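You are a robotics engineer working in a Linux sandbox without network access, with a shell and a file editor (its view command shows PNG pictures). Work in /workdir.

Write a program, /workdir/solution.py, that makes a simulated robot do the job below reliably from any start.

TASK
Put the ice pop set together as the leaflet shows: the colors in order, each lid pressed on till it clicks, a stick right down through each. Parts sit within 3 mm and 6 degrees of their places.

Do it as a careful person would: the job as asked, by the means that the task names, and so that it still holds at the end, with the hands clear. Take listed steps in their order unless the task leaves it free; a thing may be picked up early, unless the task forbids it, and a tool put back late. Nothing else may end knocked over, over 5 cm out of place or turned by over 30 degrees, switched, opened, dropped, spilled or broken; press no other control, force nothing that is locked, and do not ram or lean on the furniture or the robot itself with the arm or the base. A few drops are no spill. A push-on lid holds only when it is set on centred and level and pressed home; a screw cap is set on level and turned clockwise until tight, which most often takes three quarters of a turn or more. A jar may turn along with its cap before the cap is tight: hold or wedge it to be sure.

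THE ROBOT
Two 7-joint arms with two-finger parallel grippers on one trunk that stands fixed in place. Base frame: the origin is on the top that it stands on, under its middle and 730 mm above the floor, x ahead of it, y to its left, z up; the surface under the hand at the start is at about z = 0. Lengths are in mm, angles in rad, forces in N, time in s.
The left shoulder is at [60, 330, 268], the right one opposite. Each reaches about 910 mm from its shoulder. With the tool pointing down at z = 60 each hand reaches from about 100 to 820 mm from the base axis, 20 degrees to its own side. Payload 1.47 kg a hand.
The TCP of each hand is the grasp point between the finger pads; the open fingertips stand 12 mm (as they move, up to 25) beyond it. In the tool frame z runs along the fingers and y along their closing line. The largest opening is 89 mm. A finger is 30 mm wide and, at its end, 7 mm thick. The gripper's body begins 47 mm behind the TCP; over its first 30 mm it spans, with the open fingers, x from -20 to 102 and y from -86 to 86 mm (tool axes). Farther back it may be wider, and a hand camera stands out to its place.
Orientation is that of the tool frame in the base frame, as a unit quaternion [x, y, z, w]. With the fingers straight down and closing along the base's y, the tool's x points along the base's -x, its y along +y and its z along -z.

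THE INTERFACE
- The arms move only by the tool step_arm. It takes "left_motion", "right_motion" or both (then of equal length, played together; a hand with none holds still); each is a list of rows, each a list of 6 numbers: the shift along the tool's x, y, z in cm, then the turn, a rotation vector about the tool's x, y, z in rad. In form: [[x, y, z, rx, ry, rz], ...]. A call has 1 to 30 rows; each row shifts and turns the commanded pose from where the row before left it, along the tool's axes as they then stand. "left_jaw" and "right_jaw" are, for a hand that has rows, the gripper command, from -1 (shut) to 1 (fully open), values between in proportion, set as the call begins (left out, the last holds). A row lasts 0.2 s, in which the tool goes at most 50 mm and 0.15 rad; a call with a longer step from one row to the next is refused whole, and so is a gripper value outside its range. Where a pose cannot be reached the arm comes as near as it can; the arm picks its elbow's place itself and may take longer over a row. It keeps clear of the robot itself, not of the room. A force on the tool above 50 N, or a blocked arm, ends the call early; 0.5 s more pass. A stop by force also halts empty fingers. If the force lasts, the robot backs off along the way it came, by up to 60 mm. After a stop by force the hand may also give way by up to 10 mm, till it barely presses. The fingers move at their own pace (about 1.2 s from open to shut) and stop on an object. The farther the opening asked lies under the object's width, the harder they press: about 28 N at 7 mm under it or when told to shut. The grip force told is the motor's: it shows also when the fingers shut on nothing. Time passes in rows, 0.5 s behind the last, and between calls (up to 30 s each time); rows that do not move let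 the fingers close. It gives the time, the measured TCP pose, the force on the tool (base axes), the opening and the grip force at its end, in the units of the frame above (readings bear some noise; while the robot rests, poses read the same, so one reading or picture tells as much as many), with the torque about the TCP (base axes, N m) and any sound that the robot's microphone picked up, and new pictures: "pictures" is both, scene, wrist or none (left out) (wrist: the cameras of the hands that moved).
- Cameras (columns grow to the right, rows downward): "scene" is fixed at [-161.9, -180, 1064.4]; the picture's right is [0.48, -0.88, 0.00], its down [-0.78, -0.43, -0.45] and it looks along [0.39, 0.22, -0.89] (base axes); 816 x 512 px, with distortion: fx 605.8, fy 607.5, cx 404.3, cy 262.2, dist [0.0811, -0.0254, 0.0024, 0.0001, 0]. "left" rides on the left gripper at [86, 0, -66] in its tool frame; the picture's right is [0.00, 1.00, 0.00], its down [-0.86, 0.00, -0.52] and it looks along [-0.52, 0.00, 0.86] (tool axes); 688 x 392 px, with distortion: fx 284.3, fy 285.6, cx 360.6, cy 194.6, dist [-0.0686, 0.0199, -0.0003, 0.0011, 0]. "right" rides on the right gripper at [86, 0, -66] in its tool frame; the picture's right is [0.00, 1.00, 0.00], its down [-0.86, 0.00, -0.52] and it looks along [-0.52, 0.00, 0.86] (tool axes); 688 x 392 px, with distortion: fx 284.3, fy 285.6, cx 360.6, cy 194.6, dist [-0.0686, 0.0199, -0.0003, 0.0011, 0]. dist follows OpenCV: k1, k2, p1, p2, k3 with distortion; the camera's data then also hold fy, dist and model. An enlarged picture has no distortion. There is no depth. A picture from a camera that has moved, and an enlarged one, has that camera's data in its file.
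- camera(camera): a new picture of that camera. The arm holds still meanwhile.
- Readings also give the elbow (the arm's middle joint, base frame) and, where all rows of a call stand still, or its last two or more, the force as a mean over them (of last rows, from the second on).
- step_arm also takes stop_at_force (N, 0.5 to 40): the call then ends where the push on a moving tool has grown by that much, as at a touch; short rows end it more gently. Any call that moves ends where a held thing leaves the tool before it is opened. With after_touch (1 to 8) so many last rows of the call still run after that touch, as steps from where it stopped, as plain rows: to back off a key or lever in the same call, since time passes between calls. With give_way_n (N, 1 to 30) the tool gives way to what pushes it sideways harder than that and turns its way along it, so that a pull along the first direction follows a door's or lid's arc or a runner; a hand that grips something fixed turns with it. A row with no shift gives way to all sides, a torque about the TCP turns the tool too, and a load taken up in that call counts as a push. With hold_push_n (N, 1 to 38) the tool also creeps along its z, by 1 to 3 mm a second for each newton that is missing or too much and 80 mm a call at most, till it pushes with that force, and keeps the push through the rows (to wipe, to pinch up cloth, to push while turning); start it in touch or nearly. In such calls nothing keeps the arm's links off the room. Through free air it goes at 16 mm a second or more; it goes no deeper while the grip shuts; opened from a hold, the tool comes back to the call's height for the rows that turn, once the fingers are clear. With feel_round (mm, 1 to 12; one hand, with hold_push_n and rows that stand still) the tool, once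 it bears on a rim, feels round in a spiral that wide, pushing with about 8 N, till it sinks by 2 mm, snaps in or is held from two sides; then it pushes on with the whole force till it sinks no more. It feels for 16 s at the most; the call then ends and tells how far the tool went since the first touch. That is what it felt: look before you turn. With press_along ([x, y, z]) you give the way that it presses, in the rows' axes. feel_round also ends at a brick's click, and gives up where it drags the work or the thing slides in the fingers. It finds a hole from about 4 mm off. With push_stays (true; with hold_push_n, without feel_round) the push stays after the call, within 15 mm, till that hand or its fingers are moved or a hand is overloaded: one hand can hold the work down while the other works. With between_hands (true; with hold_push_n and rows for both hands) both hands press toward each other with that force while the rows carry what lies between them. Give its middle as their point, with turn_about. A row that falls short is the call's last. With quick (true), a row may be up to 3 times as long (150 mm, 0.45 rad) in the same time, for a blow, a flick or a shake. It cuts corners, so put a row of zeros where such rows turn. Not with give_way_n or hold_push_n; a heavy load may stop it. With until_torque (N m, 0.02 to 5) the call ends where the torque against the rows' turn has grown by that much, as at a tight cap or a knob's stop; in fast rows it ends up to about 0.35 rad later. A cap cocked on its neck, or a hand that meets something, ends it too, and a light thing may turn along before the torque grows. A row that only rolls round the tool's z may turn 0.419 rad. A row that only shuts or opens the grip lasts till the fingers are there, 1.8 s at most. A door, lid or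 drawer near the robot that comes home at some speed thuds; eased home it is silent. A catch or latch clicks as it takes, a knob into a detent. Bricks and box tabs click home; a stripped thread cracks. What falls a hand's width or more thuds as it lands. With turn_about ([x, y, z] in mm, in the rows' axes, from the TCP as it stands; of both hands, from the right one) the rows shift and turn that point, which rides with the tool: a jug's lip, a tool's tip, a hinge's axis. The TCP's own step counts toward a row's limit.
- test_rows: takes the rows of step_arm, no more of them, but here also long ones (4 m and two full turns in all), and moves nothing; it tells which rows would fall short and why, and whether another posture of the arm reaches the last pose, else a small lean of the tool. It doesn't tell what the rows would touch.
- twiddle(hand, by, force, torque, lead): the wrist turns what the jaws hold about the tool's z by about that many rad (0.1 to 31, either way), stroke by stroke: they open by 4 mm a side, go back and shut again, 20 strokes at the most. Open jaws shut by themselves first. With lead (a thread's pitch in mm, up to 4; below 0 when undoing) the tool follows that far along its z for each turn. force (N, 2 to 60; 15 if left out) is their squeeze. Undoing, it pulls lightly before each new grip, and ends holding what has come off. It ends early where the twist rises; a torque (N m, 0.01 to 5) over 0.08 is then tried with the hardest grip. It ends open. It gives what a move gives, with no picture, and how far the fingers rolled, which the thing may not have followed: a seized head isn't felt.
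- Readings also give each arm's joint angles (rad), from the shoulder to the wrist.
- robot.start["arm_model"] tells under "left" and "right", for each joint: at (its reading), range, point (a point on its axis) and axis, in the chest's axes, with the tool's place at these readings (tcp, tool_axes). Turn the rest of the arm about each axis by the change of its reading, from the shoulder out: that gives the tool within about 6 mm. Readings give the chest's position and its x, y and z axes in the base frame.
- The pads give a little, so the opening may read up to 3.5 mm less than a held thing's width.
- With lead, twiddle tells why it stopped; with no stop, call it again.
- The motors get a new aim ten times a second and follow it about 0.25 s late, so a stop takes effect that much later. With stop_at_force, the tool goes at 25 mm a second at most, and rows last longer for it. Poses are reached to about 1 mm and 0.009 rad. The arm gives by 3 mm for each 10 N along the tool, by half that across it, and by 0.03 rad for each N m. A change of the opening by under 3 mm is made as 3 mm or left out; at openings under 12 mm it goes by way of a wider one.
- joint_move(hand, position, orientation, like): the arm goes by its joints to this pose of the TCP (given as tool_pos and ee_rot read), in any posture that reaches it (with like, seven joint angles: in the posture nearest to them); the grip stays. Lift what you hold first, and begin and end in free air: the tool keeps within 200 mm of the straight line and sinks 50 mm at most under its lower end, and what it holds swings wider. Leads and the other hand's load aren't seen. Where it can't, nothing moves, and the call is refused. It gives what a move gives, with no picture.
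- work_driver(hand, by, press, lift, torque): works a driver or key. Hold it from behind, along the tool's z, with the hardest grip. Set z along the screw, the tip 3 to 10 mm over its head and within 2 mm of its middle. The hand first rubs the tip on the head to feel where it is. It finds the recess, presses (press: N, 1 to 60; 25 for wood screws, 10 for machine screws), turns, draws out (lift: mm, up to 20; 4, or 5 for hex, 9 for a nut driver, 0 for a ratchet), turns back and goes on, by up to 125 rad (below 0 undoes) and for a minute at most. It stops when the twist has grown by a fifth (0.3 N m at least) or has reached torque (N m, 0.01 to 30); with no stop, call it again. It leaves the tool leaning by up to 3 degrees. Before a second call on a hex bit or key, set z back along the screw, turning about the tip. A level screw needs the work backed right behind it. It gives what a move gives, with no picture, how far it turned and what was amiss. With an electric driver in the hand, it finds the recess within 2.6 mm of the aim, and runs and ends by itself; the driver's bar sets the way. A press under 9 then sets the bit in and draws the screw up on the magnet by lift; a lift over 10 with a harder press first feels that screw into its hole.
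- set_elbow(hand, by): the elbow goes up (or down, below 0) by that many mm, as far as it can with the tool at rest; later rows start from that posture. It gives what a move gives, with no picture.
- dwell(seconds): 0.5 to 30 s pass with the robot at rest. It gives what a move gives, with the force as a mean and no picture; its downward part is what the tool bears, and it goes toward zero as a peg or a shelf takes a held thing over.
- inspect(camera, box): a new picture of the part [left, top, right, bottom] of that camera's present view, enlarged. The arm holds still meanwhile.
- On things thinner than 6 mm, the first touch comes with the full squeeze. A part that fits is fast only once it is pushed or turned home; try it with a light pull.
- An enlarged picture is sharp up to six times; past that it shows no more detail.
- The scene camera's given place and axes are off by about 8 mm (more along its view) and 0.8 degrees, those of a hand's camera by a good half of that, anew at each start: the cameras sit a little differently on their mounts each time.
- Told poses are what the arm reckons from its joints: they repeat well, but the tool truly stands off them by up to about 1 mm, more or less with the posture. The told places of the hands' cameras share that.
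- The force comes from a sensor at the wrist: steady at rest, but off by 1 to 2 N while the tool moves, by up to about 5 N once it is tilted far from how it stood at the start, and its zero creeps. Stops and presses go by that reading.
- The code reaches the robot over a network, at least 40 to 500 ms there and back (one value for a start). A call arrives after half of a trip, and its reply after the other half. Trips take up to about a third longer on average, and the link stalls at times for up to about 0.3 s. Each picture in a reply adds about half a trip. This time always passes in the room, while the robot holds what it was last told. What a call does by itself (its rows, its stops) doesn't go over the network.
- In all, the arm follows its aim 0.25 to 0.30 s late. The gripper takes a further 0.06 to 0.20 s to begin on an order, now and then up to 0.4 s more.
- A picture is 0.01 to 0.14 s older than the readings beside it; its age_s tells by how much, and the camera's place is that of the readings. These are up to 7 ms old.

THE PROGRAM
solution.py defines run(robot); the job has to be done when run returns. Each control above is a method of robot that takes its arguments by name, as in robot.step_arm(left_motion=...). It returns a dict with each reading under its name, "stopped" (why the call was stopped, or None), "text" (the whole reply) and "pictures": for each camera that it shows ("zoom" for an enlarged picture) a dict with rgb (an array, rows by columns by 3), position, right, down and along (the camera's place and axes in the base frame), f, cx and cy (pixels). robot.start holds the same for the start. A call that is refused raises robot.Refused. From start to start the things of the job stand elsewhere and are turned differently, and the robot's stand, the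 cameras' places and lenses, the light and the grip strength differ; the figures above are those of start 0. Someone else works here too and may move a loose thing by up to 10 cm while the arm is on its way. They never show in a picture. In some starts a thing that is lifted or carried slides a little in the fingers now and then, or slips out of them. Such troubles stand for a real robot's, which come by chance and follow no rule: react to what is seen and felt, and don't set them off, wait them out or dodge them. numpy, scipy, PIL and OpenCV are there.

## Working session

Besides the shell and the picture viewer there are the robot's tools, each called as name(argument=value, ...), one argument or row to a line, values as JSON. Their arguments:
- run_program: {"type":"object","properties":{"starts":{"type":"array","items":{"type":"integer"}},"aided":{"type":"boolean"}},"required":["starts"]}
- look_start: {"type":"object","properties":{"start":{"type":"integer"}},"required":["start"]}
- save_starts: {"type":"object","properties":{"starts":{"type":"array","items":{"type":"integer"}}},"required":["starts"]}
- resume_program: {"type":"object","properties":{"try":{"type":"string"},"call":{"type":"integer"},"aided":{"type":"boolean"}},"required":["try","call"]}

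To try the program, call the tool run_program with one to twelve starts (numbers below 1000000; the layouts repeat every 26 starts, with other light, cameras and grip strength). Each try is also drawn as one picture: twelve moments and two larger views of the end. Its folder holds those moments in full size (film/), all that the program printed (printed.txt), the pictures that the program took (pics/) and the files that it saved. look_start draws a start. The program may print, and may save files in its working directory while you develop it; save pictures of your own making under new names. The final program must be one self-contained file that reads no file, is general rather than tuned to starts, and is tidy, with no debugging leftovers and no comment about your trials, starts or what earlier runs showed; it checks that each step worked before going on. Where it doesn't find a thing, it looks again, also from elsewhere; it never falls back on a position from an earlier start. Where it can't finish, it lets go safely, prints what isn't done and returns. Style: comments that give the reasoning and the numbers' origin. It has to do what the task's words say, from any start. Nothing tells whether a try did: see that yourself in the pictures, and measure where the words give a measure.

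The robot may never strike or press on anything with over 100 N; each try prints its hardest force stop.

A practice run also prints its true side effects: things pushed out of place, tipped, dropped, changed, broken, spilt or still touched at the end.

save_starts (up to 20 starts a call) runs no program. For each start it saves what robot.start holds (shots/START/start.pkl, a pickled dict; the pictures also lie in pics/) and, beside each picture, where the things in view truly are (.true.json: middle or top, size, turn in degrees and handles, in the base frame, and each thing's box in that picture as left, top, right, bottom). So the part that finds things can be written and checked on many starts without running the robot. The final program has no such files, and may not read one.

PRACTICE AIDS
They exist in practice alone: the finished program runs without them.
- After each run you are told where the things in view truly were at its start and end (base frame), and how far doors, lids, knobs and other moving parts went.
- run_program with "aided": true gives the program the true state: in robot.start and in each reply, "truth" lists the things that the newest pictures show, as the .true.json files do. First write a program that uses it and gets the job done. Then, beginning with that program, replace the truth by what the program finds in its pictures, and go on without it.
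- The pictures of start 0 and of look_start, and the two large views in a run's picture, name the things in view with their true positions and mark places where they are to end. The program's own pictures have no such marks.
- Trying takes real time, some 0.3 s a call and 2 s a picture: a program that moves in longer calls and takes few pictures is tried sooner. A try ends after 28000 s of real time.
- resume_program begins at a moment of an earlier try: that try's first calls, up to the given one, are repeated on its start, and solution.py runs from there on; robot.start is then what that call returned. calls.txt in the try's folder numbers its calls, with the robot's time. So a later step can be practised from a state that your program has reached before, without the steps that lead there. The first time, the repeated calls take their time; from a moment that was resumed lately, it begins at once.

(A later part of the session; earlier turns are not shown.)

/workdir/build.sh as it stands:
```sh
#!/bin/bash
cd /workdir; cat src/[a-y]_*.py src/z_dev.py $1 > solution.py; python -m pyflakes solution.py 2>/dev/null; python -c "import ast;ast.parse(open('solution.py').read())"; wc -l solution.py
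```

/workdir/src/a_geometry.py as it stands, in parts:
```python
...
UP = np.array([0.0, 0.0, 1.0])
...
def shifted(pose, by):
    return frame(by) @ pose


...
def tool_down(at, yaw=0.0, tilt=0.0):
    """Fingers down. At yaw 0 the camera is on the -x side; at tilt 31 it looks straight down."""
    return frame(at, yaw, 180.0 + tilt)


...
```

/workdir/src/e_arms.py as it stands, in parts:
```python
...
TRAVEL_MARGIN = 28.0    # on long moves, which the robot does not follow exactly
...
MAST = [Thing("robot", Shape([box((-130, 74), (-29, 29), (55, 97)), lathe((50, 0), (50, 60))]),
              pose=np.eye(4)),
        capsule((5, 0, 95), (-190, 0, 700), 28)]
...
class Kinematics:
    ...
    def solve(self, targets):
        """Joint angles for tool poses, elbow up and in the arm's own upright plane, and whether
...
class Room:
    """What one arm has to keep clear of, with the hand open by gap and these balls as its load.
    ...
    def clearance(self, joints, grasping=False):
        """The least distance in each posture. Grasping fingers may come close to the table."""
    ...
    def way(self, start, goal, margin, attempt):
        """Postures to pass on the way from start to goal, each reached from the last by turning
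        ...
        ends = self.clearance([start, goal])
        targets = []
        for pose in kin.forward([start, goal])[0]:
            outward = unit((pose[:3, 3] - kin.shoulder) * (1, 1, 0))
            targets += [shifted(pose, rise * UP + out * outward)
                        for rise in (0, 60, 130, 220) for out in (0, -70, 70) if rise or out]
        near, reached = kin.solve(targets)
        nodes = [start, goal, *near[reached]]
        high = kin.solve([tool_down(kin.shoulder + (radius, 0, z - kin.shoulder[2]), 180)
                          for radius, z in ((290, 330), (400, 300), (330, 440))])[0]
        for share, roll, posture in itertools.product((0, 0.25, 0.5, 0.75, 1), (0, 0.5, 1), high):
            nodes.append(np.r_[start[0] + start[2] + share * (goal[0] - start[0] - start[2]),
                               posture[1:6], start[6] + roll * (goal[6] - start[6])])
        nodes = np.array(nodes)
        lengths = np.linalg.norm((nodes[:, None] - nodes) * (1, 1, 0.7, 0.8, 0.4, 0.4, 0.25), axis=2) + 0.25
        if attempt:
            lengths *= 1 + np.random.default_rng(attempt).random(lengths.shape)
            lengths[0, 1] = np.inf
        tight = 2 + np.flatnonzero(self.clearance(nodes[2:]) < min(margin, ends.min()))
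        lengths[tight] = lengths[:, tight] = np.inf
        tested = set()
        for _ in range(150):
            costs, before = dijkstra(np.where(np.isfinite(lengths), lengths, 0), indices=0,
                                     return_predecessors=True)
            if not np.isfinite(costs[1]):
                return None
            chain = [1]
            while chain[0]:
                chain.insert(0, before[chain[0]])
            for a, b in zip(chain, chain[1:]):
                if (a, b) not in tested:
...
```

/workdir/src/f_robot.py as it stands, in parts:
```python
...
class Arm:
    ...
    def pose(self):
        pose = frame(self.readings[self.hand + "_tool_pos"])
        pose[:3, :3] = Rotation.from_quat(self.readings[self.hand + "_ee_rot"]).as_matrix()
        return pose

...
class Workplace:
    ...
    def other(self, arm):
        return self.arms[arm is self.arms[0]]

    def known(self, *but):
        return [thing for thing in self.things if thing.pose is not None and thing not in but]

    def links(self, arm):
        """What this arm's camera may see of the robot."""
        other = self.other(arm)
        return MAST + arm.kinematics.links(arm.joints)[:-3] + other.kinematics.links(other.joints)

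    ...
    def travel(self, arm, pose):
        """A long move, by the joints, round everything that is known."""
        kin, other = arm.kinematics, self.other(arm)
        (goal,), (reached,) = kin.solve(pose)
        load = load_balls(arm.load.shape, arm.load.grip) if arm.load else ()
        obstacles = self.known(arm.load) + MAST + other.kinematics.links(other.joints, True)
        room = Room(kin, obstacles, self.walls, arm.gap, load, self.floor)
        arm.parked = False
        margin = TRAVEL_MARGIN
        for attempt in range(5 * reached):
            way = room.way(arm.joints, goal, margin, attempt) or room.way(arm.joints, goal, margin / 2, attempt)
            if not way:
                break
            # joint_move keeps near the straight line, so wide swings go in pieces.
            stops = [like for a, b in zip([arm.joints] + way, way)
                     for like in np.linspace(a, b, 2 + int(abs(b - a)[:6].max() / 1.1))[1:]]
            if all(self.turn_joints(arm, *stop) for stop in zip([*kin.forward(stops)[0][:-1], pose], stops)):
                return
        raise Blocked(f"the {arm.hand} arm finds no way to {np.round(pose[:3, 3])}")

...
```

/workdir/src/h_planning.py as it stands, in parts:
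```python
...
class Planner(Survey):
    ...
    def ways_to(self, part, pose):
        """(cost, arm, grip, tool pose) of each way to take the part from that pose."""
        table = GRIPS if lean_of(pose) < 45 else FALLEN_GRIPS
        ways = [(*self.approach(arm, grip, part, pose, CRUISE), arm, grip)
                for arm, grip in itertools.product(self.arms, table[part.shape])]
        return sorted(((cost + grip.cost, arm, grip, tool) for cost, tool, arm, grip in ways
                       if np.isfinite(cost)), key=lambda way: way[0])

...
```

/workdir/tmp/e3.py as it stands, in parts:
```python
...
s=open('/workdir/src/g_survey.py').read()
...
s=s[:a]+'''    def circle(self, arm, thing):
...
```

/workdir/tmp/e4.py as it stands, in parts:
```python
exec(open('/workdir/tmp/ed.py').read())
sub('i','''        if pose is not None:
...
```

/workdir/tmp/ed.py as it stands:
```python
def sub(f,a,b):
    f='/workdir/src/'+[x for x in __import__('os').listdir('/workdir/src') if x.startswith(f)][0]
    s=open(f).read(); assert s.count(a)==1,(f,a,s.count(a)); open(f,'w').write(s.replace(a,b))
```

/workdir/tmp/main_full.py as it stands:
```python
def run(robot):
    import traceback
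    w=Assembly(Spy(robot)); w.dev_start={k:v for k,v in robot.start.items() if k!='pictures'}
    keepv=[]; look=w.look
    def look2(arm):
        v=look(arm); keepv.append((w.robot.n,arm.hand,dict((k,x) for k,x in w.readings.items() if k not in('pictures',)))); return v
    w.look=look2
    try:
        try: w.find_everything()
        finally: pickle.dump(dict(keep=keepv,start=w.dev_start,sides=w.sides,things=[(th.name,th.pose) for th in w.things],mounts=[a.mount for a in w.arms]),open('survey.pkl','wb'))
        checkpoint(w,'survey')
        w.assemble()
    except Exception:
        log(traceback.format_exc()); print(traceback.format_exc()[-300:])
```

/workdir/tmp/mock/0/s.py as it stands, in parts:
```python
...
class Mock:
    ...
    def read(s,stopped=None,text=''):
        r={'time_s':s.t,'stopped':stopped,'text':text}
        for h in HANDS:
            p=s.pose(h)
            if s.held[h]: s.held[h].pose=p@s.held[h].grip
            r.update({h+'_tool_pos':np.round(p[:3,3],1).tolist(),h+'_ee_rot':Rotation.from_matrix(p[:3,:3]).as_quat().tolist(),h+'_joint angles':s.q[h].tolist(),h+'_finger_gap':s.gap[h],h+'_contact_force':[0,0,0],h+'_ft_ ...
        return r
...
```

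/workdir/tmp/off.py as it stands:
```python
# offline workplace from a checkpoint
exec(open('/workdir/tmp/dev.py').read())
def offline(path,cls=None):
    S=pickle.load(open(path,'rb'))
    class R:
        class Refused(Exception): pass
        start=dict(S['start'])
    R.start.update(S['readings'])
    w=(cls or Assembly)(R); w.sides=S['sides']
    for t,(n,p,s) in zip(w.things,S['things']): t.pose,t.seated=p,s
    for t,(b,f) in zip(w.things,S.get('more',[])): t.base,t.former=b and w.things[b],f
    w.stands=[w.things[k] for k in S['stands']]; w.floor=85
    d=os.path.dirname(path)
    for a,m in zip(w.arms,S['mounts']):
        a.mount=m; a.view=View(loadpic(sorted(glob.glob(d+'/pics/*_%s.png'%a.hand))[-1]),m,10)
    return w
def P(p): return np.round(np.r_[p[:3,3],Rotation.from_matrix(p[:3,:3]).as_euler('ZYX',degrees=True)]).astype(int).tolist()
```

```bash
cd /workdir && cat src/a_geometry.py
```

```text
"""Puts the ice pop set together: stands, rack plate, molds, lids, sticks, as on the leaflet.

Everything is found by fitting models of the parts to the hand cameras' pictures. The two arms
disagree by a millimetre or more, so the hand that carries a part also measures its seat.
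Lengths are in mm, angles in degrees (joint angles in rad), poses are 4 x 4 matrices.
"""
import copy
import itertools

import cv2
import numpy as np
from scipy import ndimage
from scipy.sparse.csgraph import dijkstra
from scipy.spatial.transform import Rotation

HANDS = ("left", "right")
UP = np.array([0.0, 0.0, 1.0])


class Trouble(Exception):
    """A step did not work; the message says which."""


class Blocked(Trouble):
    """An arm did not get where it was sent."""


class Misfit(Trouble):
    """A part, still in the hand, did not go home."""


class Missing(Trouble):
    """A thing is not where it was last seen."""

    def __init__(self, thing, how="is not where it was"):
        super().__init__(f"the {thing.name} {how}")
        self.thing = thing


class Dropped(Missing):
    """A part has left the hand."""


# ---------------------------------------------------------------------------------------------
# Frames
# ---------------------------------------------------------------------------------------------

def frame(at=(0, 0, 0), yaw=0.0, pitch=0.0, roll=0.0):
    pose = np.eye(4)
    pose[:3, :3] = Rotation.from_euler("ZYX", [yaw, pitch, roll], degrees=True).as_matrix()
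    pose[:3, 3] = at
    return pose


def screw(step):
    """The pose of six numbers: a shift and a rotation vector."""
    pose = np.eye(4)
    pose[:3, :3] = Rotation.from_rotvec(step[3:], degrees=True).as_matrix()
    pose[:3, 3] = step[:3]
    return pose


def inverse(pose):
    return np.linalg.inv(pose)


def carry(pose, points):
    return np.asarray(points, float) @ pose[:3, :3].T + pose[:3, 3]


def shifted(pose, by):
    return frame(by) @ pose


def yaw_of(pose):
    return np.degrees(np.arctan2(pose[1, 0], pose[0, 0]))


def lean_of(pose):
    """The angle between the pose's z and straight up."""
    return np.degrees(np.arccos(np.clip(pose[2, 2], -1, 1)))


def distance(a, b):
    return np.linalg.norm(a[:3, 3] - b[:3, 3])


def angle_between(a, b):
    return np.degrees(Rotation.from_matrix(a[:3, :3].T @ b[:3, :3]).magnitude())


def wrapped(angle, period=360.0):
    return (angle + period / 2) % period - period / 2


def unit(vectors):
    return vectors / np.maximum(np.linalg.norm(vectors, axis=-1, keepdims=True), 1e-9)


def tool_down(at, yaw=0.0, tilt=0.0):
    """Fingers down. At yaw 0 the camera is on the -x side; at tilt 31 it looks straight down."""
    return frame(at, yaw, 180.0 + tilt)


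# ---------------------------------------------------------------------------------------------
# Shapes: unions of convex pieces, for outlines in pictures and for clearance
# ---------------------------------------------------------------------------------------------

class Piece:
    """A convex piece: its corners, and what encloses it: a box of these half sizes, grown
    sideways by radius and then to all sides by padding."""

    def __init__(self, corners, middle, half, radius=0.0, padding=0.0):
        self.corners = np.array(corners, float)
        self.middle = np.array(middle, float)
        self.size = np.array([*half, radius, padding], float)


def box(x, y, z):
    spans = np.array([x, y, z], float)
    return Piece(list(itertools.product(*spans)), spans.mean(1), abs(np.diff(spans))[:, 0] / 2)


def ring(radius, z, centre=(0, 0), count=40):
    turn = np.arange(count) * 2 * np.pi / count
    return np.c_[centre[0] + radius * np.cos(turn), centre[1] + radius * np.sin(turn),
                 np.full(count, float(z))]


def lathe(*profile, centre=(0, 0)):
    """A turned piece from a convex profile of (radius, z)."""
    radii, heights = np.array(profile, float).T
    return Piece(np.vstack([ring(r, z, centre) for r, z in profile]),
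                 (*centre, (heights.min() + heights.max()) / 2),
                 (0, 0, np.ptp(heights) / 2), radii.max())


def outline(x, y, z):
    """A level rectangle, counter-clockwise from above."""
    return np.array([[x[0], y[0], z], [x[1], y[0], z], [x[1], y[1], z], [x[0], y[1], z]], float)


class Shape:
    """pieces make the silhouette; marks are (paint, loop): level loops of edges inside it,
    with that paint to their left as seen from above; holes are loops that one sees through.
    The paint "any" stands for a change of colour either way."""

    def __init__(self, pieces, marks=(), holes=(), period=0.0, silhouette="own", blind=None, lit=None):
        self.pieces, self.marks, self.holes = pieces, marks, holes
        self.period = period            # it looks the same after this turn; 0 if it is round
        self.silhouette = silhouette    # the paint within the silhouette; None if it is of no use
        self.blind = blind              # tells which edge points cannot be trusted
        self.lit = lit                  # the part of it that shows its paint even in the shade
        self.corners = np.vstack([piece.corners for piece in pieces])
        self.low, self.high = self.corners.min(0), self.corners.max(0)
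        self.middle = (self.low + self.high) / 2
        self.radius = np.linalg.norm(self.corners - self.middle, axis=1).max()


class Thing:
    """A part or a piece of the room."""

    def __init__(self, name, shape, paint=None, pose=None):
        self.name, self.shape, self.paint, self.pose = name, shape, paint, pose
        self.grip = None        # its pose in the tool while a hand holds it
        self.base = None        # the tray or block that it stands in
        self.offset = None      # its pose in that base, while the base is looked for
        self.former = None      # its pose before it was picked up or missed
        self.seated = False

    def at(self, pose):
        return Thing(self.name, self.shape, self.paint, pose)

    @property
    def middle(self):
        return carry(self.pose, self.shape.middle)


def capsule(start, end, radius):
    """A thing with round ends between two points."""
    length = np.linalg.norm(np.subtract(end, start))
    ball = [(radius * np.cos(a), radius * np.sin(a)) for a in np.radians([0, 40, 75])]
    corners = [ring(r, z, count=10) for r, h in ball for z in (-h, length + h)]
    corners += [ring(radius, z, count=10) for z in np.arange(60, length, 60)]
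    pose = frame(start)
    pose[:3, :3] = Rotation.align_vectors([np.subtract(end, start)], [UP])[0].as_matrix()
    piece = Piece(np.vstack(corners), (0, 0, length / 2), (0, 0, length / 2), padding=radius)
    return Thing("robot", Shape([piece]), pose=pose)


class Solids:
    """The prisms round the pieces of some things; tells how far points are from them."""

    def __init__(self, things):
        self.things = things
        pieces = [(thing.pose, piece) for thing in things for piece in thing.shape.pieces]
        self.poses = np.array([pose for pose, _ in pieces]).reshape(-1, 4, 4)
        self.middles = np.array([carry(pose, piece.middle) for pose, piece in pieces]).reshape(-1, 3)
        self.sizes = np.array([piece.size for _, piece in pieces]).reshape(-1, 5)
        halves = self.sizes[:, :3] + self.sizes[:, 3:4] * (1, 1, 0) + self.sizes[:, 4:]
        self.extents = (abs(self.poses[:, :3, :3]) @ halves[..., None])[..., 0]

    def distance(self, points, within=60.0):
        """Distances beyond within are told as within; inside a prism they are below zero."""
        flat = points.reshape(-1, 3)
        nearest = np.full(len(flat), float(within))
        columns = np.ascontiguousarray(flat.T)
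        lows, highs = self.middles - self.extents - within, self.middles + self.extents + within
        for k in np.flatnonzero((lows < flat.max(0)).all(1) & (highs > flat.min(0)).all(1)):
            near = np.flatnonzero(((columns > lows[k, :, None]) & (columns < highs[k, :, None])).all(0))
            x, y, z = (abs((flat[near] - self.middles[k]) @ self.poses[k, :3, :3]) - self.sizes[k, :3]).T
            side = (np.hypot(np.maximum(x, 0), np.maximum(y, 0))
                    + np.minimum(np.maximum(x, y), 0) - self.sizes[k, 3])
            gap = (np.hypot(np.maximum(side, 0), np.maximum(z, 0))
                   + np.minimum(np.maximum(side, z), 0) - self.sizes[k, 4])
            nearest[near] = np.minimum(nearest[near], gap)
        return nearest.reshape(points.shape[:-1])

    def hide(self, points, eye, step=4.0, margin=1.5):
        """Whether the way from each point to the eye is blocked, or nearly so."""
        if not len(points):
            return np.zeros(0, bool)
        ways = eye - points
        lengths = np.linalg.norm(ways, axis=1)[:, None]
        along = np.minimum(np.arange(step + 1, lengths.max(), step), lengths - 20) / lengths
        return (self.distance(points[:, None] + along[..., None] * ways[:, None], margin + 2) < margin).any(1)


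# The parts' sizes come from enlarged pictures of them, taken from several sides. Each has its
# origin in the middle of its underside. The tray's white strip is on its -y side, so along its
# +x the colours follow as the leaflet's view from above shows them.
COLOURS = ("red", "orange", "yellow", "green", "purple")
PITCH = 50.0                    # between the molds
SOCKET_X, PEG_Y = 138.0, 17.0   # the stands' places in the tray, their pegs' places on them
TRAY_FLOOR, SOCKET_TOP = 4.0, 18.0
STAND_TOP, PEG_TOP = 68.0, 82.0
PLATE_TOP = 10.0
COLLAR_UNDERSIDE, COLLAR_TOP, MOLD_TOP = 62.0, 66.0, 80.0
LID_DECK, LID_TOP = 12.0, 24.0
STICK_LENGTH, STICK_PITCH = 135.0, 36.0
BLOCK_TOP, BLOCK_HOLE_FLOOR = 30.0, 5.0

STRIP = outline((-100, 100), (-45.5, -33.5), TRAY_FLOOR + 0.4)
TRAY = Shape([box((-160, 160), (-50, 50), (0, 12))]
             + [box((x - 13.5, x + 13.5), (-31.5, 31.5), (4, SOCKET_TOP))
                for x in (-SOCKET_X, SOCKET_X)],
             marks=[("white", STRIP)], holes=[STRIP], period=360,
             # The rim may hide the strip's outer edge, and white labels cover the wall beside it.
             blind=lambda p: (p[:, 1] < -43) & (p[:, 2] < 11) & ((p[:, 2] > 1) | (abs(p[:, 0]) > 96)))
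STAND = Shape([box((-10, 10), (-28, 28), (0, 16)), box((-6, 6), (-28, 28), (16, STAND_TOP))]
              + [lathe((3.5, STAND_TOP), (3.5, 80.8), (2.3, PEG_TOP), centre=(0, y))
                 for y in (-PEG_Y, PEG_Y)],
              # In the shade its white sides take the colour of whatever they face.
              marks=[("any", outline((-5.9, 5.9), (-27.9, 27.9), STAND_TOP)),
                     ("any", outline((-9.9, 9.9), (-27.9, 27.9), 16))]
              + [("any", ring(2.3, PEG_TOP, (0, y), 16)) for y in (-PEG_Y, PEG_Y)],
              period=180, silhouette="any", lit=Shape([box((-6, 6), (-28, 28), (STAND_TOP, STAND_TOP + 1))]))
PLATE_HOLES = ([ring(18.23, PLATE_TOP, (PITCH * i, 0))[::-1] for i in range(-2, 3)]
               + [ring(4.2, PLATE_TOP, (x, y), 16)[::-1]
                  for x in (-SOCKET_X, SOCKET_X) for y in (-PEG_Y, PEG_Y)])
PLATE = Shape([box((-150, 150), (-28, 28), (0, PLATE_TOP))],
              marks=[("white", loop) for loop in
                     PLATE_HOLES + [outline((-150, 150), (-28.1, 28.1), PLATE_TOP)]],
              holes=PLATE_HOLES[:5], period=180, silhouette=None)
MOLD = Shape([lathe((13.2, 0), (18.15, COLLAR_UNDERSIDE)),
              lathe((21.5, COLLAR_UNDERSIDE), (21.5, COLLAR_TOP)),
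              lathe((18.5, COLLAR_TOP), (18.5, 79), (17.5, MOLD_TOP))],
             marks=[("light", ring(14.95, MOLD_TOP)[::-1])])
LID = Shape([lathe((22.15, 0), (22.15, LID_DECK)), lathe((8, LID_DECK), (8, LID_TOP))],
            marks=[("light", ring(3.5, 22, count=20)[::-1])])
STICK = Shape([lathe((2.4, 0), (3, 0.6), (3, STICK_LENGTH - 0.6), (2.4, STICK_LENGTH))],
              silhouette="any")
BLOCK = Shape([box((-93, 93), (-30, 30), (0, BLOCK_TOP))], period=180)
# The leaflet lies on a wedge, 420 wide and 303 up its slope, which leans toward its frame's +x.
BOARD_LEAN = 30.0
BOARD = Shape([Piece([(x, y, z) for y in (-210, 210) for x, z in ((0, 0), (0, 303), (170, 98))],
                     (85, 0, 151.5), (85, 210, 151.5))], period=360, silhouette="any",
              lit=Shape([box((0, 1), (-210, 210), (0, 303))]))

UPRIGHT = np.eye(4)
# How the tall parts lie once they have fallen over: on foot and top, on base and collar, flat.
FALLEN = {STAND: frame((0, 0, 11.2), pitch=94.4), MOLD: frame((0, 0, 13.1), pitch=82.4),
          STICK: frame((0, 0, 3), pitch=90)}


def fingertip_reach(gap):
    """How far the fingertips stand beyond the TCP: they swing on links 55 mm long."""
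    return np.sqrt(55.0 ** 2 - (gap / 2 - 9.0) ** 2) - 30.0


def finger_shape(gap):
    """Pads, their backs, knuckles and links, in the tool frame."""
    tip = fingertip_reach(gap)
    return Shape([box((-wide, wide), (side * (gap / 2 + inner), side * (gap / 2 + outer)),
                      (tip - start, tip - end))
                  for side in (-1, 1) for wide, inner, outer, start, end in
                  ((15, 0, 7, 40, 0), (10, 5, 12, 45, 14), (13, 0, 17, 58, 39),
                   (13, -4, 32, 75, 53))])
```

```bash
cd /workdir && ./build.sh tmp/main_full.py && ls runs/026_start3* | head -30; python tmp/sm.py 026_start3; cat tmp/dev.py | head -40
```

```text
2056 solution.py
calls.txt
cp_071.pkl
cp_074.pkl
cp_077.pkl
cp_080.pkl
cp_083.pkl
cp_086.pkl
cp_089.pkl
film
film.png
log.txt
pics
printed.txt
solution.py
survey.pkl
026_start3:  cal:plate 4 0.97 cal:plate 4 0.98 survey#71 a<15 [#72 left hand cannot get a view of stand] a<-15 [#75 left hand cannot get a view of stand] a<-15 [#78 left hand cannot get a view of stand] a<15 [#81 left hand cannot get a view of stand] a<-15 [#84 left hand cannot get a view of stand] a<-15 [#87 left hand cannot get a view of stand]
  END #89 <run_path>.Trouble: the stand would not go into its place
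  low: id stand 0.43/0.63
   t 193.8 cpu 60
import json,glob,pickle,time,sys,os
exec(''.join(open(f).read() for f in sorted(glob.glob('/workdir/src/[a-y]_*.py'))))
np.set_printoptions(precision=2,suppress=True,linewidth=170)
def loadpic(f):
    d=json.load(open(f[:-4]+'.json')); d['rgb']=cv2.imread(f)[:,:,::-1].copy(); return d
def overlay(view,things,others=None,rgb=None,scale=1):
    im=np.clip(view.rgb*view.gray,0,255).astype(np.uint8)[:,:,::-1].copy() if rgb is None else rgb[:,:,::-1].copy()
    im=cv2.resize(im,None,fx=scale,fy=scale,interpolation=cv2.INTER_CUBIC)
    for t in things:
        e=Edges(view,t,others or Solids([]))
        if not len(e.points): continue
        e.match(t.pose,3); m=e.misses(t.pose); p=view.project(carry(t.pose,e.points))
        for q,w,mm in zip(p,e.weight,m):
            cv2.circle(im,tuple(np.rint(((q+.5)*scale-.5)*16).astype(int)),12,(0,255,0) if w>.5 and abs(mm)<1 else ((0,255,255) if w>.5 else (255,0,255)),-1,cv2.LINE_AA,4)
    return im[::-1,::-1]
def sheet(ims,cols,out='/workdir/tmp/a.png'):
    H=max(i.shape[0] for i in ims); W=max(i.shape[1] for i in ims)
    ims=[np.pad(i,((0,H-i.shape[0]),(0,W-i.shape[1]),(0,0))) for i in ims]
    while len(ims)%cols: ims.append(ims[0]*0)
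    cv2.imwrite(out,np.vstack([np.hstack(ims[i:i+cols]) for i in range(0,len(ims),cols)]))
def p6(p): return np.r_[p[:3,3],Rotation.from_matrix(p[:3,:3]).as_euler('ZYX',degrees=True)]
def s6(p): return np.r_[p[:3,3],Rotation.from_matrix(p[:3,:3]).as_rotvec(degrees=True)]
def note(*a): pass
def mkthing(n,p):
    sh={'leaflet':(BOARD,'white'),'tray':(TRAY,'teal'),'stick block':(BLOCK,'brown'),'rack plate':(PLATE,'white'),'stand':(STAND,'white'),'stick':(STICK,'wood')}.get(n) or ({'mold':MOLD,'lid':LID}[n.split()[1]],n.split()[0])
    return Thing(n,*sh,pose=p)
_J={}
def load_case(run,n):
    c=pickle.load(open(f'/workdir/runs/{run}/cases/{n:03d}.pkl','rb'))
    if run not in _J: _J[run]={f:json.load(open(f)) for f in glob.glob(f'/workdir/runs/{run}/pics/*zoom.json')}
    f=min(_J[run],key=lambda f:np.linalg.norm(np.array(_J[run][f]['position'])-c['told'][:3,3])+1e-4*abs(_J[run][f]['f']-c.get('f',0)))
    v=View(loadpic(f[:-5]+'.png'),c['mount'],c['gap'],c['gray'])
    return v,mkthing(*c['thing']),[mkthing(*o) for o in c['others']],c
```

```bash
cd /workdir && cat > tmp/t_way3.py <<'E'
exec(open('/workdir/tmp/off.py').read())
import time
w=offline(glob.glob('/workdir/runs/026_start3*/cp_071.pkl')[0])
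for t in w.things: print(t.name,P(t.pose),t.seated)
print(w.sides)
for a in w.arms: print(a.hand,a.joints,a.kinematics.shoulder,a.kinematics.low,a.kinematics.high)
E
python tmp/t_way3.py
```

```text
leaflet [484, 20, 0, 42, 30, 0] False
tray [307, -137, 0, -46, 0, 0] False
stick block [604, -244, 0, -30, 0, 0] False
stick [542, -208, 5, -30, 0, 0] False
stick [573, -226, 5, -30, 0, 0] False
stick [604, -244, 5, -30, 0, 0] False
stick [635, -262, 5, -30, 0, 0] False
stick [667, -280, 5, -30, 0, 0] False
rack plate [360, -42, 0, 136, 0, 0] False
red mold [106, 199, 0, 0, 0, 0] False
orange mold [182, -179, 0, 0, 0, 0] False
yellow mold [221, 150, 0, 0, 0, 0] False
green mold [64, -180, 0, 0, 0, 0] False
purple mold [142, 63, 0, 0, 0, 0] False
red lid [407, -329, 0, 0, 0, 0] False
orange lid [398, -527, 0, 0, 0, 0] False
yellow lid [460, -390, 0, 0, 0, 0] False
green lid [244, -250, 0, 0, 0, 0] False
purple lid [565, -412, 0, 0, 0, 0] False
stand [309, 112, 0, 59, 0, 0] False
stand [-115, 162, 0, 53, 0, 0] False
[(array([0.71, 0.71, 0.  ]), np.float64(589.0372223285942), np.True_), (array([-0.71,  0.71,  0.  ]), np.float64(329.54955797400294), np.True_), (array([-0.71, -0.71,  0.  ]), np.float64(228.64194791523857), np.True_), (array([ 0.71, -0.71,  0.  ]), np.float64(901.25111761402), np.True_)]
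left [ 0.89 -0.09 -0.03  2.03 -0.    1.2   2.61] [ 60.  330.1 267.9] [-2.99 -1.96 -2.99  0.01 -2.99 -1.6  -2.99] [2.99 2.   2.99 3.1  2.99 3.05 2.99]
right [-2.68 -0.56 -0.05  1.58 -0.03  2.12  0.05] [  60.  -329.9  267.9] [-2.99 -1.96 -2.99  0.01 -2.99 -1.6  -2.99] [2.99 2.   2.99 3.1  2.99 3.05 2.99]
```

View /workdir/runs/026_start3/film.png

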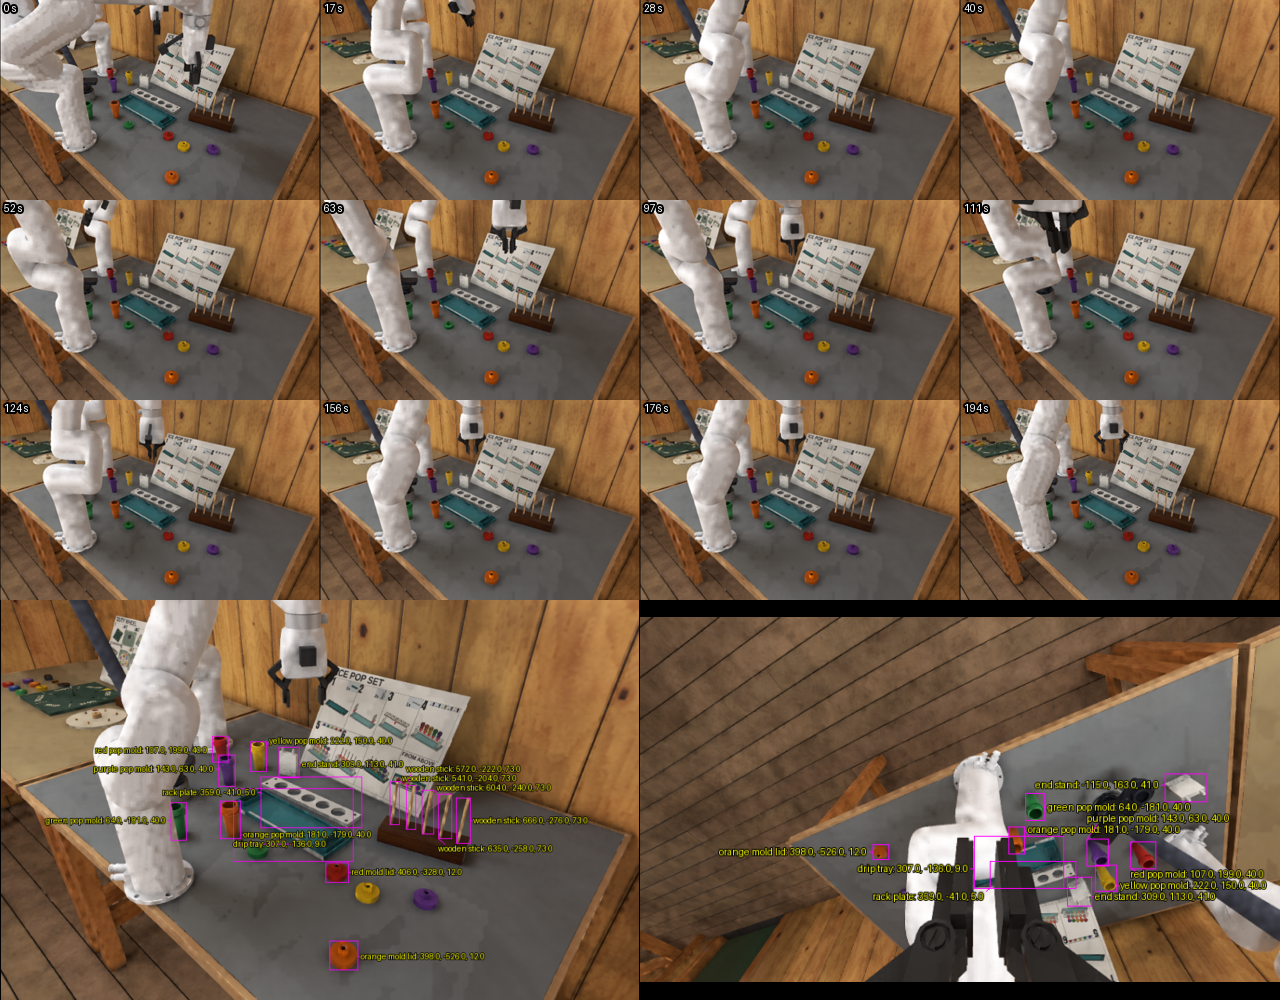

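```bash
cd /workdir && cat > tmp/t_way3.py <<'E'
exec(open('/workdir/tmp/off.py').read())
import time
w=offline(glob.glob('/workdir/runs/026_start3*/cp_071.pkl')[0])
part=[s for s in w.stands if s.pose[0,3]<0][0]
for c,arm,g,tool in w.ways_to(part,part.pose): print(round(c,1),arm.hand,g.width,g.tilt,P(tool),arm.kinematics.solve(tool)[0])
c,arm,g,tool=w.ways_to(part,part.pose)[0]
kin=arm.kinematics; other=w.other(arm)
room=Room(kin,w.known()+MAST+other.kinematics.links(other.joints,True),w.walls,28,(),85)
# clearance vs j1 for high postures
for radius,z in ((150,500),(180,480),(200,330),(220,330),(220,420),(220,540),(250,330),(290,330),(400,300),(330,440),(330,600),(260,200),(240,160)):
    q,ok=kin.solve(tool_down(kin.shoulder + (radius, 0, z - kin.shoulder[2]), 180))
    res=[]
    for j7 in (-1.57,0,1.57,2.9):
        Q=np.tile(q[0],(12,1)); Q[:,0]=np.linspace(0.8,3.0,12); Q[:,6]=j7
        res.append(room.clearance(Q))
    print(radius,z,ok,q[0,:6],np.round(np.max(res,0)).astype(int))
E
python tmp/t_way3.py
```

```text
13.9 left 12 15 [-115, 161, 70, -37, -15, 180] [[ 2.54 -0.42  0.    2.96 -0.38  0.73  2.19]]
14.4 left 56 -15 [-114, 164, 70, -127, 15, -180] [[ 2.35 -0.27  0.    2.81  0.04  0.87  0.1 ]]
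14.6 left 12 -15 [-115, 161, 70, 143, 15, -180] [[ 2.54 -0.42  0.    2.96 -0.38  0.73 -0.96]]
18.8 left 12 30 [-118, 164, 71, -37, -30, 180] [[ 2.73 -0.25  0.    2.84 -0.58  0.92  2.52]]
19.5 left 12 -30 [-118, 164, 71, 143, 30, -180] [[ 2.73 -0.25  0.    2.84 -0.58  0.92 -0.62]]
24.4 left 56 -30 [-116, 161, 71, -127, 30, -180] [[ 2.33 -0.03  0.    2.57  0.06  1.12  0.07]]
150 500 [ True] [-0.   -0.83  0.    1.86  0.    2.11] [ 40  40  40  40  40  22   3  -8 -10  -4  10  33]
180 480 [ True] [-0.   -0.8   0.    1.93  0.    2.01] [40 40 40 40 40 27  9 -2 -4  2 16 38]
200 330 [ True] [-0.   -0.97  0.    2.48 -0.    1.64] [ 40  40  40  40  29   0 -22 -34 -37 -30 -13  12]
220 330 [ True] [-0.   -0.9   0.    2.45  0.    1.59] [ 40  40  40  40  38  10 -10 -21 -24 -17  -2  22]
220 420 [ True] [-0.   -0.79  0.    2.12  0.    1.81] [40 40 40 40 40 29 10  0 -3  3 17 39]
220 540 [ True] [-0.   -0.56  0.    1.59  0.    2.11] [40 40 40 40 40 40 40 40 40 40 40 40]
250 330 [ True] [-0.   -0.79  0.    2.4   0.    1.54] [40 40 40 40 40 29 10  0 -3  3 17 39]
290 330 [ True] [-0.   -0.65  0.    2.32  0.    1.47] [ 40  40  40  40  40  21 -11  -2  29  34  40  40]
400 300 [ True] [-0.   -0.27  0.    2.11  0.    1.3 ] [ 40  40  40  39  40  -1 -60 -67   7  40  40  40]
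330 440 [ True] [-0.   -0.42  0.    1.84  0.    1.73] [ 40  40  40  40  40  32 -13 -26   3  40  40  40]
330 600 [ True] [-0.   -0.01  0.    0.86  0.    2.3 ] [40 40 40 40 40 40 28 -5 23 40 40 40]
260 200 [ True] [-0.   -0.74  0.    2.74  0.    1.14] [40 40 40 40 40  9  4  9  7 13 26 40]
240 160 [ True] [-0.   -0.79  0.    2.89 -0.    1.05] [40 40 40 40 40 20 10  0 -3  3 17 39]
```

```bash
cd /workdir && cat > tmp/e5.py <<'E'
exec(open('/workdir/tmp/ed.py').read())
sub('e','''        high = kin.solve([tool_down(kin.shoulder + (radius, 0, z - kin.shoulder[2]), 180)
                          for radius, z in ((290, 330), (400, 300), (330, 440))])[0]
        for share, roll, posture in itertools.product((0, 0.25, 0.5, 0.75, 1), (0, 0.5, 1), high):
            nodes.append(np.r_[start[0] + start[2] + share * (goal[0] - start[0] - start[2]),
                               posture[1:6], start[6] + roll * (goal[6] - start[6])])
        nodes = np.array(nodes)
        lengths = np.linalg.norm((nodes[:, None] - nodes) * (1, 1, 0.7, 0.8, 0.4, 0.4, 0.25), axis=2) + 0.25
        if attempt:
            lengths *= 1 + np.random.default_rng(attempt).random(lengths.shape)
            lengths[0, 1] = np.inf
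''','''        # Between them the fingers point down, 220 to 400 mm out from the shoulder and 300 to 540 up.
        # Later attempts add postures drawn by lot, which also lead round the two ends.
        swings = np.linspace(start[0] + start[2], goal[0], 5)
        folds = ((-0.65, 2.3), (-0.25, 2.1), (-0.4, 1.85), (-0.55, 1.6))
        grid = [(swing, *fold, roll) for swing, fold, roll in
                itertools.product(swings, folds, np.linspace(start[6], goal[6], 3))]
        lot = np.random.default_rng(attempt)
        grid += list(lot.uniform((swings.min() - 0.6, -0.8, 1.4, min(start[6], goal[6]) - 0.5),
                                 (swings.max() + 0.6, 0.1, 2.9, max(start[6], goal[6]) + 0.5),
                                 (150 * bool(attempt), 4)))
        nodes += [np.clip((swing, lift, 0, bend, 0, np.pi - lift - bend, roll), kin.low, kin.high)
                  for swing, lift, bend, roll in grid]
        nodes = np.array(nodes)
        # Counting long links dearer than their length keeps the tests on those likely to be free.
        lengths = np.linalg.norm((nodes[:, None] - nodes) * (1, 1, 0.7, 0.8, 0.4, 0.4, 0.25), axis=2)
        lengths = lengths ** (1.7 if attempt else 1) + 0.25
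''')
sub('f','''            if not way:
                break
            # joint_move''','''            if not way:
                continue
            # joint_move''')
E
python tmp/e5.py; cat > tmp/t_way3.py <<'E'
exec(open('/workdir/tmp/off.py').read())
import time
w=offline(glob.glob('/workdir/runs/026_start3*/cp_071.pkl')[0])
part=[s for s in w.stands if s.pose[0,3]<0][0]
for c,arm,g,tool in w.ways_to(part,part.pose)[:3]:
  kin=arm.kinematics; other=w.other(arm)
  room=Room(kin,w.known()+MAST+other.kinematics.links(other.joints,True),w.walls,g.width+16,(),85)
  for h in (60,110,170):
    goal=kin.solve(shifted(tool,h*UP))[0][0]
    print(g.width,g.tilt,h,goal,room.clearance([goal]))
    for attempt in range(3):
        for m in (28,14):
            t=time.time(); way=room.way(arm.joints,goal,m,attempt)
            print('    ',attempt,m,'%.1fs'%(time.time()-t),way and [np.round(q[[0,1,3,6]],1).tolist() for q in way])
            if way: break
E
python tmp/t_way3.py
```

```text
12 15 60 [ 2.57 -0.62  0.    2.88 -0.29  0.99  2.1 ] [17.93]
     0 28 0.4s None
     0 14 0.4s None
     1 28 0.4s None
     1 14 0.5s None
     2 28 0.5s None
     2 14 0.5s None
12 15 110 [ 2.59 -0.72  0.    2.79 -0.26  1.18  2.05] [18.04]
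     0 28 0.4s None
     0 14 0.3s [[2.2, -0.6, 1.6, 2.3], [2.6, -0.7, 2.8, 2.1]]
     1 28 0.4s None
     1 14 0.4s [[1.3, -0.2, 2.1, 2.6], [1.7, -0.6, 2.1, 2.9], [2.3, -0.6, 1.9, 2.2], [2.6, -0.7, 2.8, 2.1]]
     2 28 0.4s None
     2 14 0.4s [[1.3, -0.2, 2.1, 2.6], [1.7, -0.4, 1.8, 2.3], [2.1, -0.6, 1.8, 2.3], [2.4, -0.7, 2.1, 1.9], [2.6, -0.7, 2.8, 2.1]]
12 15 170 [ 2.6  -0.77  0.    2.64 -0.25  1.37  2.02] [8.34]
     0 28 0.2s [[2.2, -0.6, 1.6, 2.3], [2.6, -0.8, 2.6, 2.0]]
     1 28 0.3s [[1.3, -0.4, 1.8, 2.3], [1.8, -0.7, 1.8, 2.2], [2.3, -0.6, 1.9, 2.1], [2.6, -0.8, 2.6, 2.0]]
     2 28 0.4s None
     2 14 0.4s [[1.3, -0.2, 2.1, 2.6], [1.7, -0.4, 1.8, 2.3], [2.1, -0.6, 1.8, 2.3], [2.6, -0.8, 2.6, 2.0]]
56 -15 60 [ 2.35 -0.44  0.    2.73  0.04  1.11  0.11] [24.36]
     0 28 0.3s None
     0 14 0.5s None
     1 28 0.5s None
     1 14 0.5s None
     2 28 0.6s None
     2 14 0.6s None
56 -15 110 [ 2.35 -0.53  0.    2.64  0.03  1.29  0.11] [22.77]
     0 28 0.2s None
     0 14 0.4s None
     1 28 0.5s None
     1 14 0.5s None
     2 28 0.5s None
     2 14 0.5s None
56 -15 170 [ 2.35 -0.58  0.    2.5   0.03  1.48  0.12] [16.26]
     0 28 0.4s None
     0 14 0.4s None
     1 28 0.5s None
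     1 14 0.5s None
     2 28 0.5s None
     2 14 0.5s None
12 -15 60 [ 2.57 -0.62  0.    2.88 -0.29  0.99 -1.04] [17.93]
     0 28 0.5s None
     0 14 0.5s None
     1 28 0.5s None
     1 14 0.5s None
     2 28 0.5s None
     2 14 0.5s None
12 -15 110 [ 2.59 -0.72  0.    2.79 -0.26  1.18 -1.09] [18.06]
     0 28 0.4s None
     0 14 0.5s None
     1 28 0.5s None
     1 14 0.5s None
     2 28 0.5s None
     2 14 0.4s [[1.3, -0.4, 1.8, 0.8], [1.8, -0.7, 1.7, -0.4], [2.4, -0.7, 2.1, -0.5], [2.6, -0.7, 2.8, -1.1]]
12 -15 170 [ 2.6  -0.77  0.    2.64 -0.25  1.37 -1.13] [8.36]
     0 28 0.4s None
     0 14 0.4s None
     1 28 0.5s None
     1 14 0.5s None
     2 28 0.5s None
     2 14 0.5s None
```

```bash
cd /workdir && cat > tmp/t_way3b.py <<'E'
exec(open('/workdir/tmp/off.py').read())
w=offline(glob.glob('/workdir/runs/026_start3*/cp_071.pkl')[0])
arm=w.arms[0]; kin=arm.kinematics; other=w.other(arm)
for walls in (w.walls,[]):
  room=Room(kin,w.known()+MAST+other.kinematics.links(other.joints,True),walls,28,(),85)
  for j7 in (2.1,0.1,-1):
    print('j7',j7,'walls',len(walls),np.linspace(1.6,3.0,8))
    for z in (540,460,380,300,220,150):
        best=np.full(8,-99.)
        for radius in range(180,420,20):
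            q,ok=kin.solve(tool_down(kin.shoulder + (radius, 0, z - kin.shoulder[2]), 180))
            if not ok[0]: continue
            Q=np.tile(q[0],(8,1)); Q[:,0]=np.linspace(1.6,3.0,8); Q[:,6]=j7
            best=np.maximum(best,room.clearance(Q))
        print(z,best.astype(int))
E
python tmp/t_way3b.py
```

```text
j7 2.1 walls 2 [1.6 1.8 2.  2.2 2.4 2.6 2.8 3. ]
540 [40 40 40 40 40 40 40 40]
460 [40 40 40 28 40 40 40 40]
380 [40 40 24 16 28 40 40 40]
300 [40 32  7  4 25 40 40 40]
220 [40 18 -1  5 32 40 40 40]
150 [40 19 13 15 40 40 40 40]
j7 0.1 walls 2 [1.6 1.8 2.  2.2 2.4 2.6 2.8 3. ]
540 [40 40 40 39 40 40 40 40]
460 [40 40 23 13 40 40 40 40]
380 [40 40  0  1 28 40 40 40]
300 [ 40  19 -13   4  25  40  40  40]
220 [ 40   3 -17   5  32  40  40  40]
150 [40 -5 -7 15 40 40 40 40]
j7 -1 walls 2 [1.6 1.8 2.  2.2 2.4 2.6 2.8 3. ]
540 [40 40 40 40 40 40 40 40]
460 [40 40 35 29 40 40 40 40]
380 [40 22 25 16 28 40 40 40]
300 [40 15  8  4 25 40 40 40]
220 [29 17 -1  5 32 40 40 40]
150 [24 20 13 16 40 40 40 40]
j7 2.1 walls 0 [1.6 1.8 2.  2.2 2.4 2.6 2.8 3. ]
540 [40 40 40 40 40 40 40 40]
460 [40 40 40 40 40 40 40 40]
380 [40 40 40 40 40 40 40 40]
300 [40 40 40 40 40 40 40 40]
220 [40 40 40 40 40 40 40 40]
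150 [40 40 40 40 40 40 40 40]
j7 0.1 walls 0 [1.6 1.8 2.  2.2 2.4 2.6 2.8 3. ]
540 [40 40 40 40 40 40 40 40]
460 [40 40 40 40 40 40 40 40]
380 [40 40 40 40 40 40 40 40]
300 [40 40 40 40 40 40 40 40]
220 [40 33 33 40 40 40 40 40]
150 [40 28 33 40 40 40 40 40]
j7 -1 walls 0 [1.6 1.8 2.  2.2 2.4 2.6 2.8 3. ]
540 [40 40 40 40 40 40 40 40]
460 [40 40 40 40 40 40 40 40]
380 [40 40 40 40 40 40 40 40]
300 [40 40 40 40 40 40 40 40]
220 [40 40 40 40 40 40 40 40]
150 [35 40 40 40 40 40 40 40]
```

```bash
cd /workdir && cat > tmp/e6.py <<'E'
exec(open('/workdir/tmp/ed.py').read())
sub('e','''        for _ in range(150):
            costs''','''        for _ in range(700 if attempt else 150):
            costs''')
E
python tmp/e6.py; python tmp/t_way3.py
```

```text
12 15 60 [ 2.57 -0.62  0.    2.88 -0.29  0.99  2.1 ] [17.93]
     0 28 0.5s None
     0 14 0.5s None
     1 28 0.8s [[1.3, -0.4, 1.8, 2.4], [1.8, -0.7, 1.8, 2.2], [2.3, -0.6, 1.9, 2.2], [2.6, -0.6, 2.3, 2.1], [2.6, -0.6, 2.9, 2.1]]
     2 28 1.0s [[1.3, -0.2, 2.1, 2.6], [1.7, -0.4, 1.8, 2.6], [2.1, -0.6, 1.6, 2.6], [2.6, -0.6, 2.3, 2.4], [2.6, -0.6, 2.9, 2.1]]
12 15 110 [ 2.59 -0.72  0.    2.79 -0.26  1.18  2.05] [18.04]
     0 28 0.3s None
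     0 14 0.2s [[2.2, -0.6, 1.6, 2.3], [2.6, -0.7, 2.8, 2.1]]
     1 28 0.6s [[1.3, -0.4, 1.8, 2.3], [1.8, -0.7, 1.8, 2.2], [2.3, -0.6, 1.9, 2.2], [2.6, -0.6, 2.3, 2.1], [2.6, -0.7, 2.8, 2.1]]
     2 28 0.9s [[1.3, -0.2, 2.1, 2.6], [1.7, -0.4, 1.8, 2.6], [2.2, -0.6, 1.6, 2.3], [2.6, -0.6, 2.3, 2.1], [2.6, -0.7, 2.8, 2.1]]
12 15 170 [ 2.6  -0.77  0.    2.64 -0.25  1.37  2.02] [8.34]
     0 28 0.2s [[2.2, -0.6, 1.6, 2.3], [2.6, -0.8, 2.6, 2.0]]
     1 28 0.4s [[1.3, -0.4, 1.8, 2.3], [1.8, -0.7, 1.8, 2.2], [2.3, -0.6, 1.9, 2.1], [2.6, -0.8, 2.6, 2.0]]
     2 28 0.9s [[1.3, -0.4, 1.8, 2.3], [2.1, -0.6, 1.8, 2.3], [2.6, -0.7, 2.2, 2.0], [2.6, -0.8, 2.6, 2.0]]
56 -15 60 [ 2.35 -0.44  0.    2.73  0.04  1.11  0.11] [24.36]
     0 28 0.3s None
     0 14 0.4s None
     1 28 1.5s [[1.2, -0.4, 1.8, 1.4], [1.6, -0.5, 1.7, 1.3], [2.3, -0.6, 1.6, 0.1], [2.7, -0.4, 2.3, -0.3], [2.3, -0.4, 2.7, 0.1]]
     2 28 1.3s [[1.6, -0.4, 1.8, 1.4], [1.9, -0.6, 1.8, 1.3], [2.3, -0.6, 1.6, 1.4], [2.7, -0.6, 2.1, 0.9], [2.3, -0.4, 2.7, 0.1]]
56 -15 110 [ 2.35 -0.53  0.    2.64  0.03  1.29  0.11] [22.77]
     0 28 0.3s None
     0 14 0.4s None
     1 28 1.7s [[1.2, -0.4, 1.8, 1.4], [1.6, -0.5, 1.7, 1.3], [2.3, -0.6, 1.6, 0.1], [2.7, -0.4, 2.3, -0.3], [2.3, -0.5, 2.6, 0.1]]
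     2 28 1.1s [[1.6, -0.4, 1.8, 1.4], [1.9, -0.6, 1.8, 1.3], [2.3, -0.6, 1.6, 1.4], [2.7, -0.6, 2.1, 0.9], [2.3, -0.5, 2.6, 0.1]]
56 -15 170 [ 2.35 -0.58  0.    2.5   0.03  1.48  0.12] [16.26]
     0 28 0.4s None
     0 14 0.4s None
     1 28 2.0s None
     1 14 0.5s [[1.2, -0.4, 1.8, 1.4], [1.7, -0.7, 1.8, 1.1], [2.3, -0.7, 1.9, 0.1], [2.3, -0.6, 2.3, 0.1], [2.3, -0.6, 2.5, 0.1]]
     2 28 1.5s [[1.6, -0.4, 1.8, 1.4], [1.9, -0.6, 1.8, 1.3], [2.3, -0.6, 1.6, 1.4], [2.7, -0.6, 2.1, 0.9], [2.3, -0.6, 2.5, 0.1]]
12 -15 60 [ 2.57 -0.62  0.    2.88 -0.29  0.99 -1.04] [17.93]
     0 28 0.5s None
     0 14 0.5s None
     1 28 1.3s [[1.3, -0.4, 1.8, 0.8], [1.6, -0.5, 1.6, -0.6], [2.1, -0.6, 1.6, -1.0], [2.6, -0.6, 2.3, -1.0], [2.6, -0.6, 2.9, -1.0]]
     2 28 0.9s [[1.3, -0.4, 1.8, 1.2], [1.7, -0.6, 1.6, 0.8], [2.1, -0.6, 1.6, -1.0], [2.6, -0.6, 2.3, -1.0], [2.6, -0.6, 2.9, -1.0]]
12 -15 110 [ 2.59 -0.72  0.    2.79 -0.26  1.18 -1.09] [18.06]
     0 28 0.5s None
     0 14 0.4s None
     1 28 1.1s [[1.3, -0.4, 1.8, 0.8], [1.6, -0.5, 1.6, -0.6], [2.2, -0.6, 1.6, -1.1], [2.6, -0.6, 2.3, -1.1], [2.6, -0.7, 2.8, -1.1]]
     2 28 0.7s [[1.3, -0.4, 1.8, 1.2], [1.7, -0.6, 1.6, 0.8], [2.2, -0.6, 1.6, -1.1], [2.6, -0.6, 2.3, -1.1], [2.6, -0.7, 2.8, -1.1]]
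12 -15 170 [ 2.6  -0.77  0.    2.64 -0.25  1.37 -1.13] [8.36]
     0 28 0.4s None
     0 14 0.4s None
     1 28 1.1s [[1.3, -0.4, 1.8, 0.7], [1.6, -0.5, 1.6, -0.7], [2.2, -0.6, 1.6, -1.1], [2.6, -0.7, 2.2, -1.2], [2.6, -0.8, 2.6, -1.1]]
     2 28 1.1s [[1.3, -0.4, 1.8, 1.2], [1.7, -0.6, 1.6, 0.7], [2.2, -0.6, 1.6, -1.1], [2.6, -0.7, 2.2, -1.2], [2.6, -0.8, 2.6, -1.1]]
```

```bash
cd /workdir && cat > tmp/e7.py <<'E'
exec(open('/workdir/tmp/ed.py').read())
sub('e','''        lengths = lengths ** (1.7 if attempt else 1) + 0.25
''','''        lengths = lengths ** (1.7 if attempt else 1) + 0.25
        if attempt > 1:
            lengths[0, 1] = np.inf
''')
sub('f','''        margin = TRAVEL_MARGIN
        for attempt in range(5 * reached):
            way = room.way(arm.joints, goal, margin, attempt) or room.way(arm.joints, goal, margin / 2, attempt)
''','''        for share, attempt in ((1, 0), (1, 1), (0.5, 0), (0.5, 2), (0.5, 3)) * reached.item():
            way = room.way(arm.joints, goal, share * TRAVEL_MARGIN, attempt)
''')
E
python tmp/e7.py; ./build.sh tmp/main_full.py
```

```text
2063 solution.py
```

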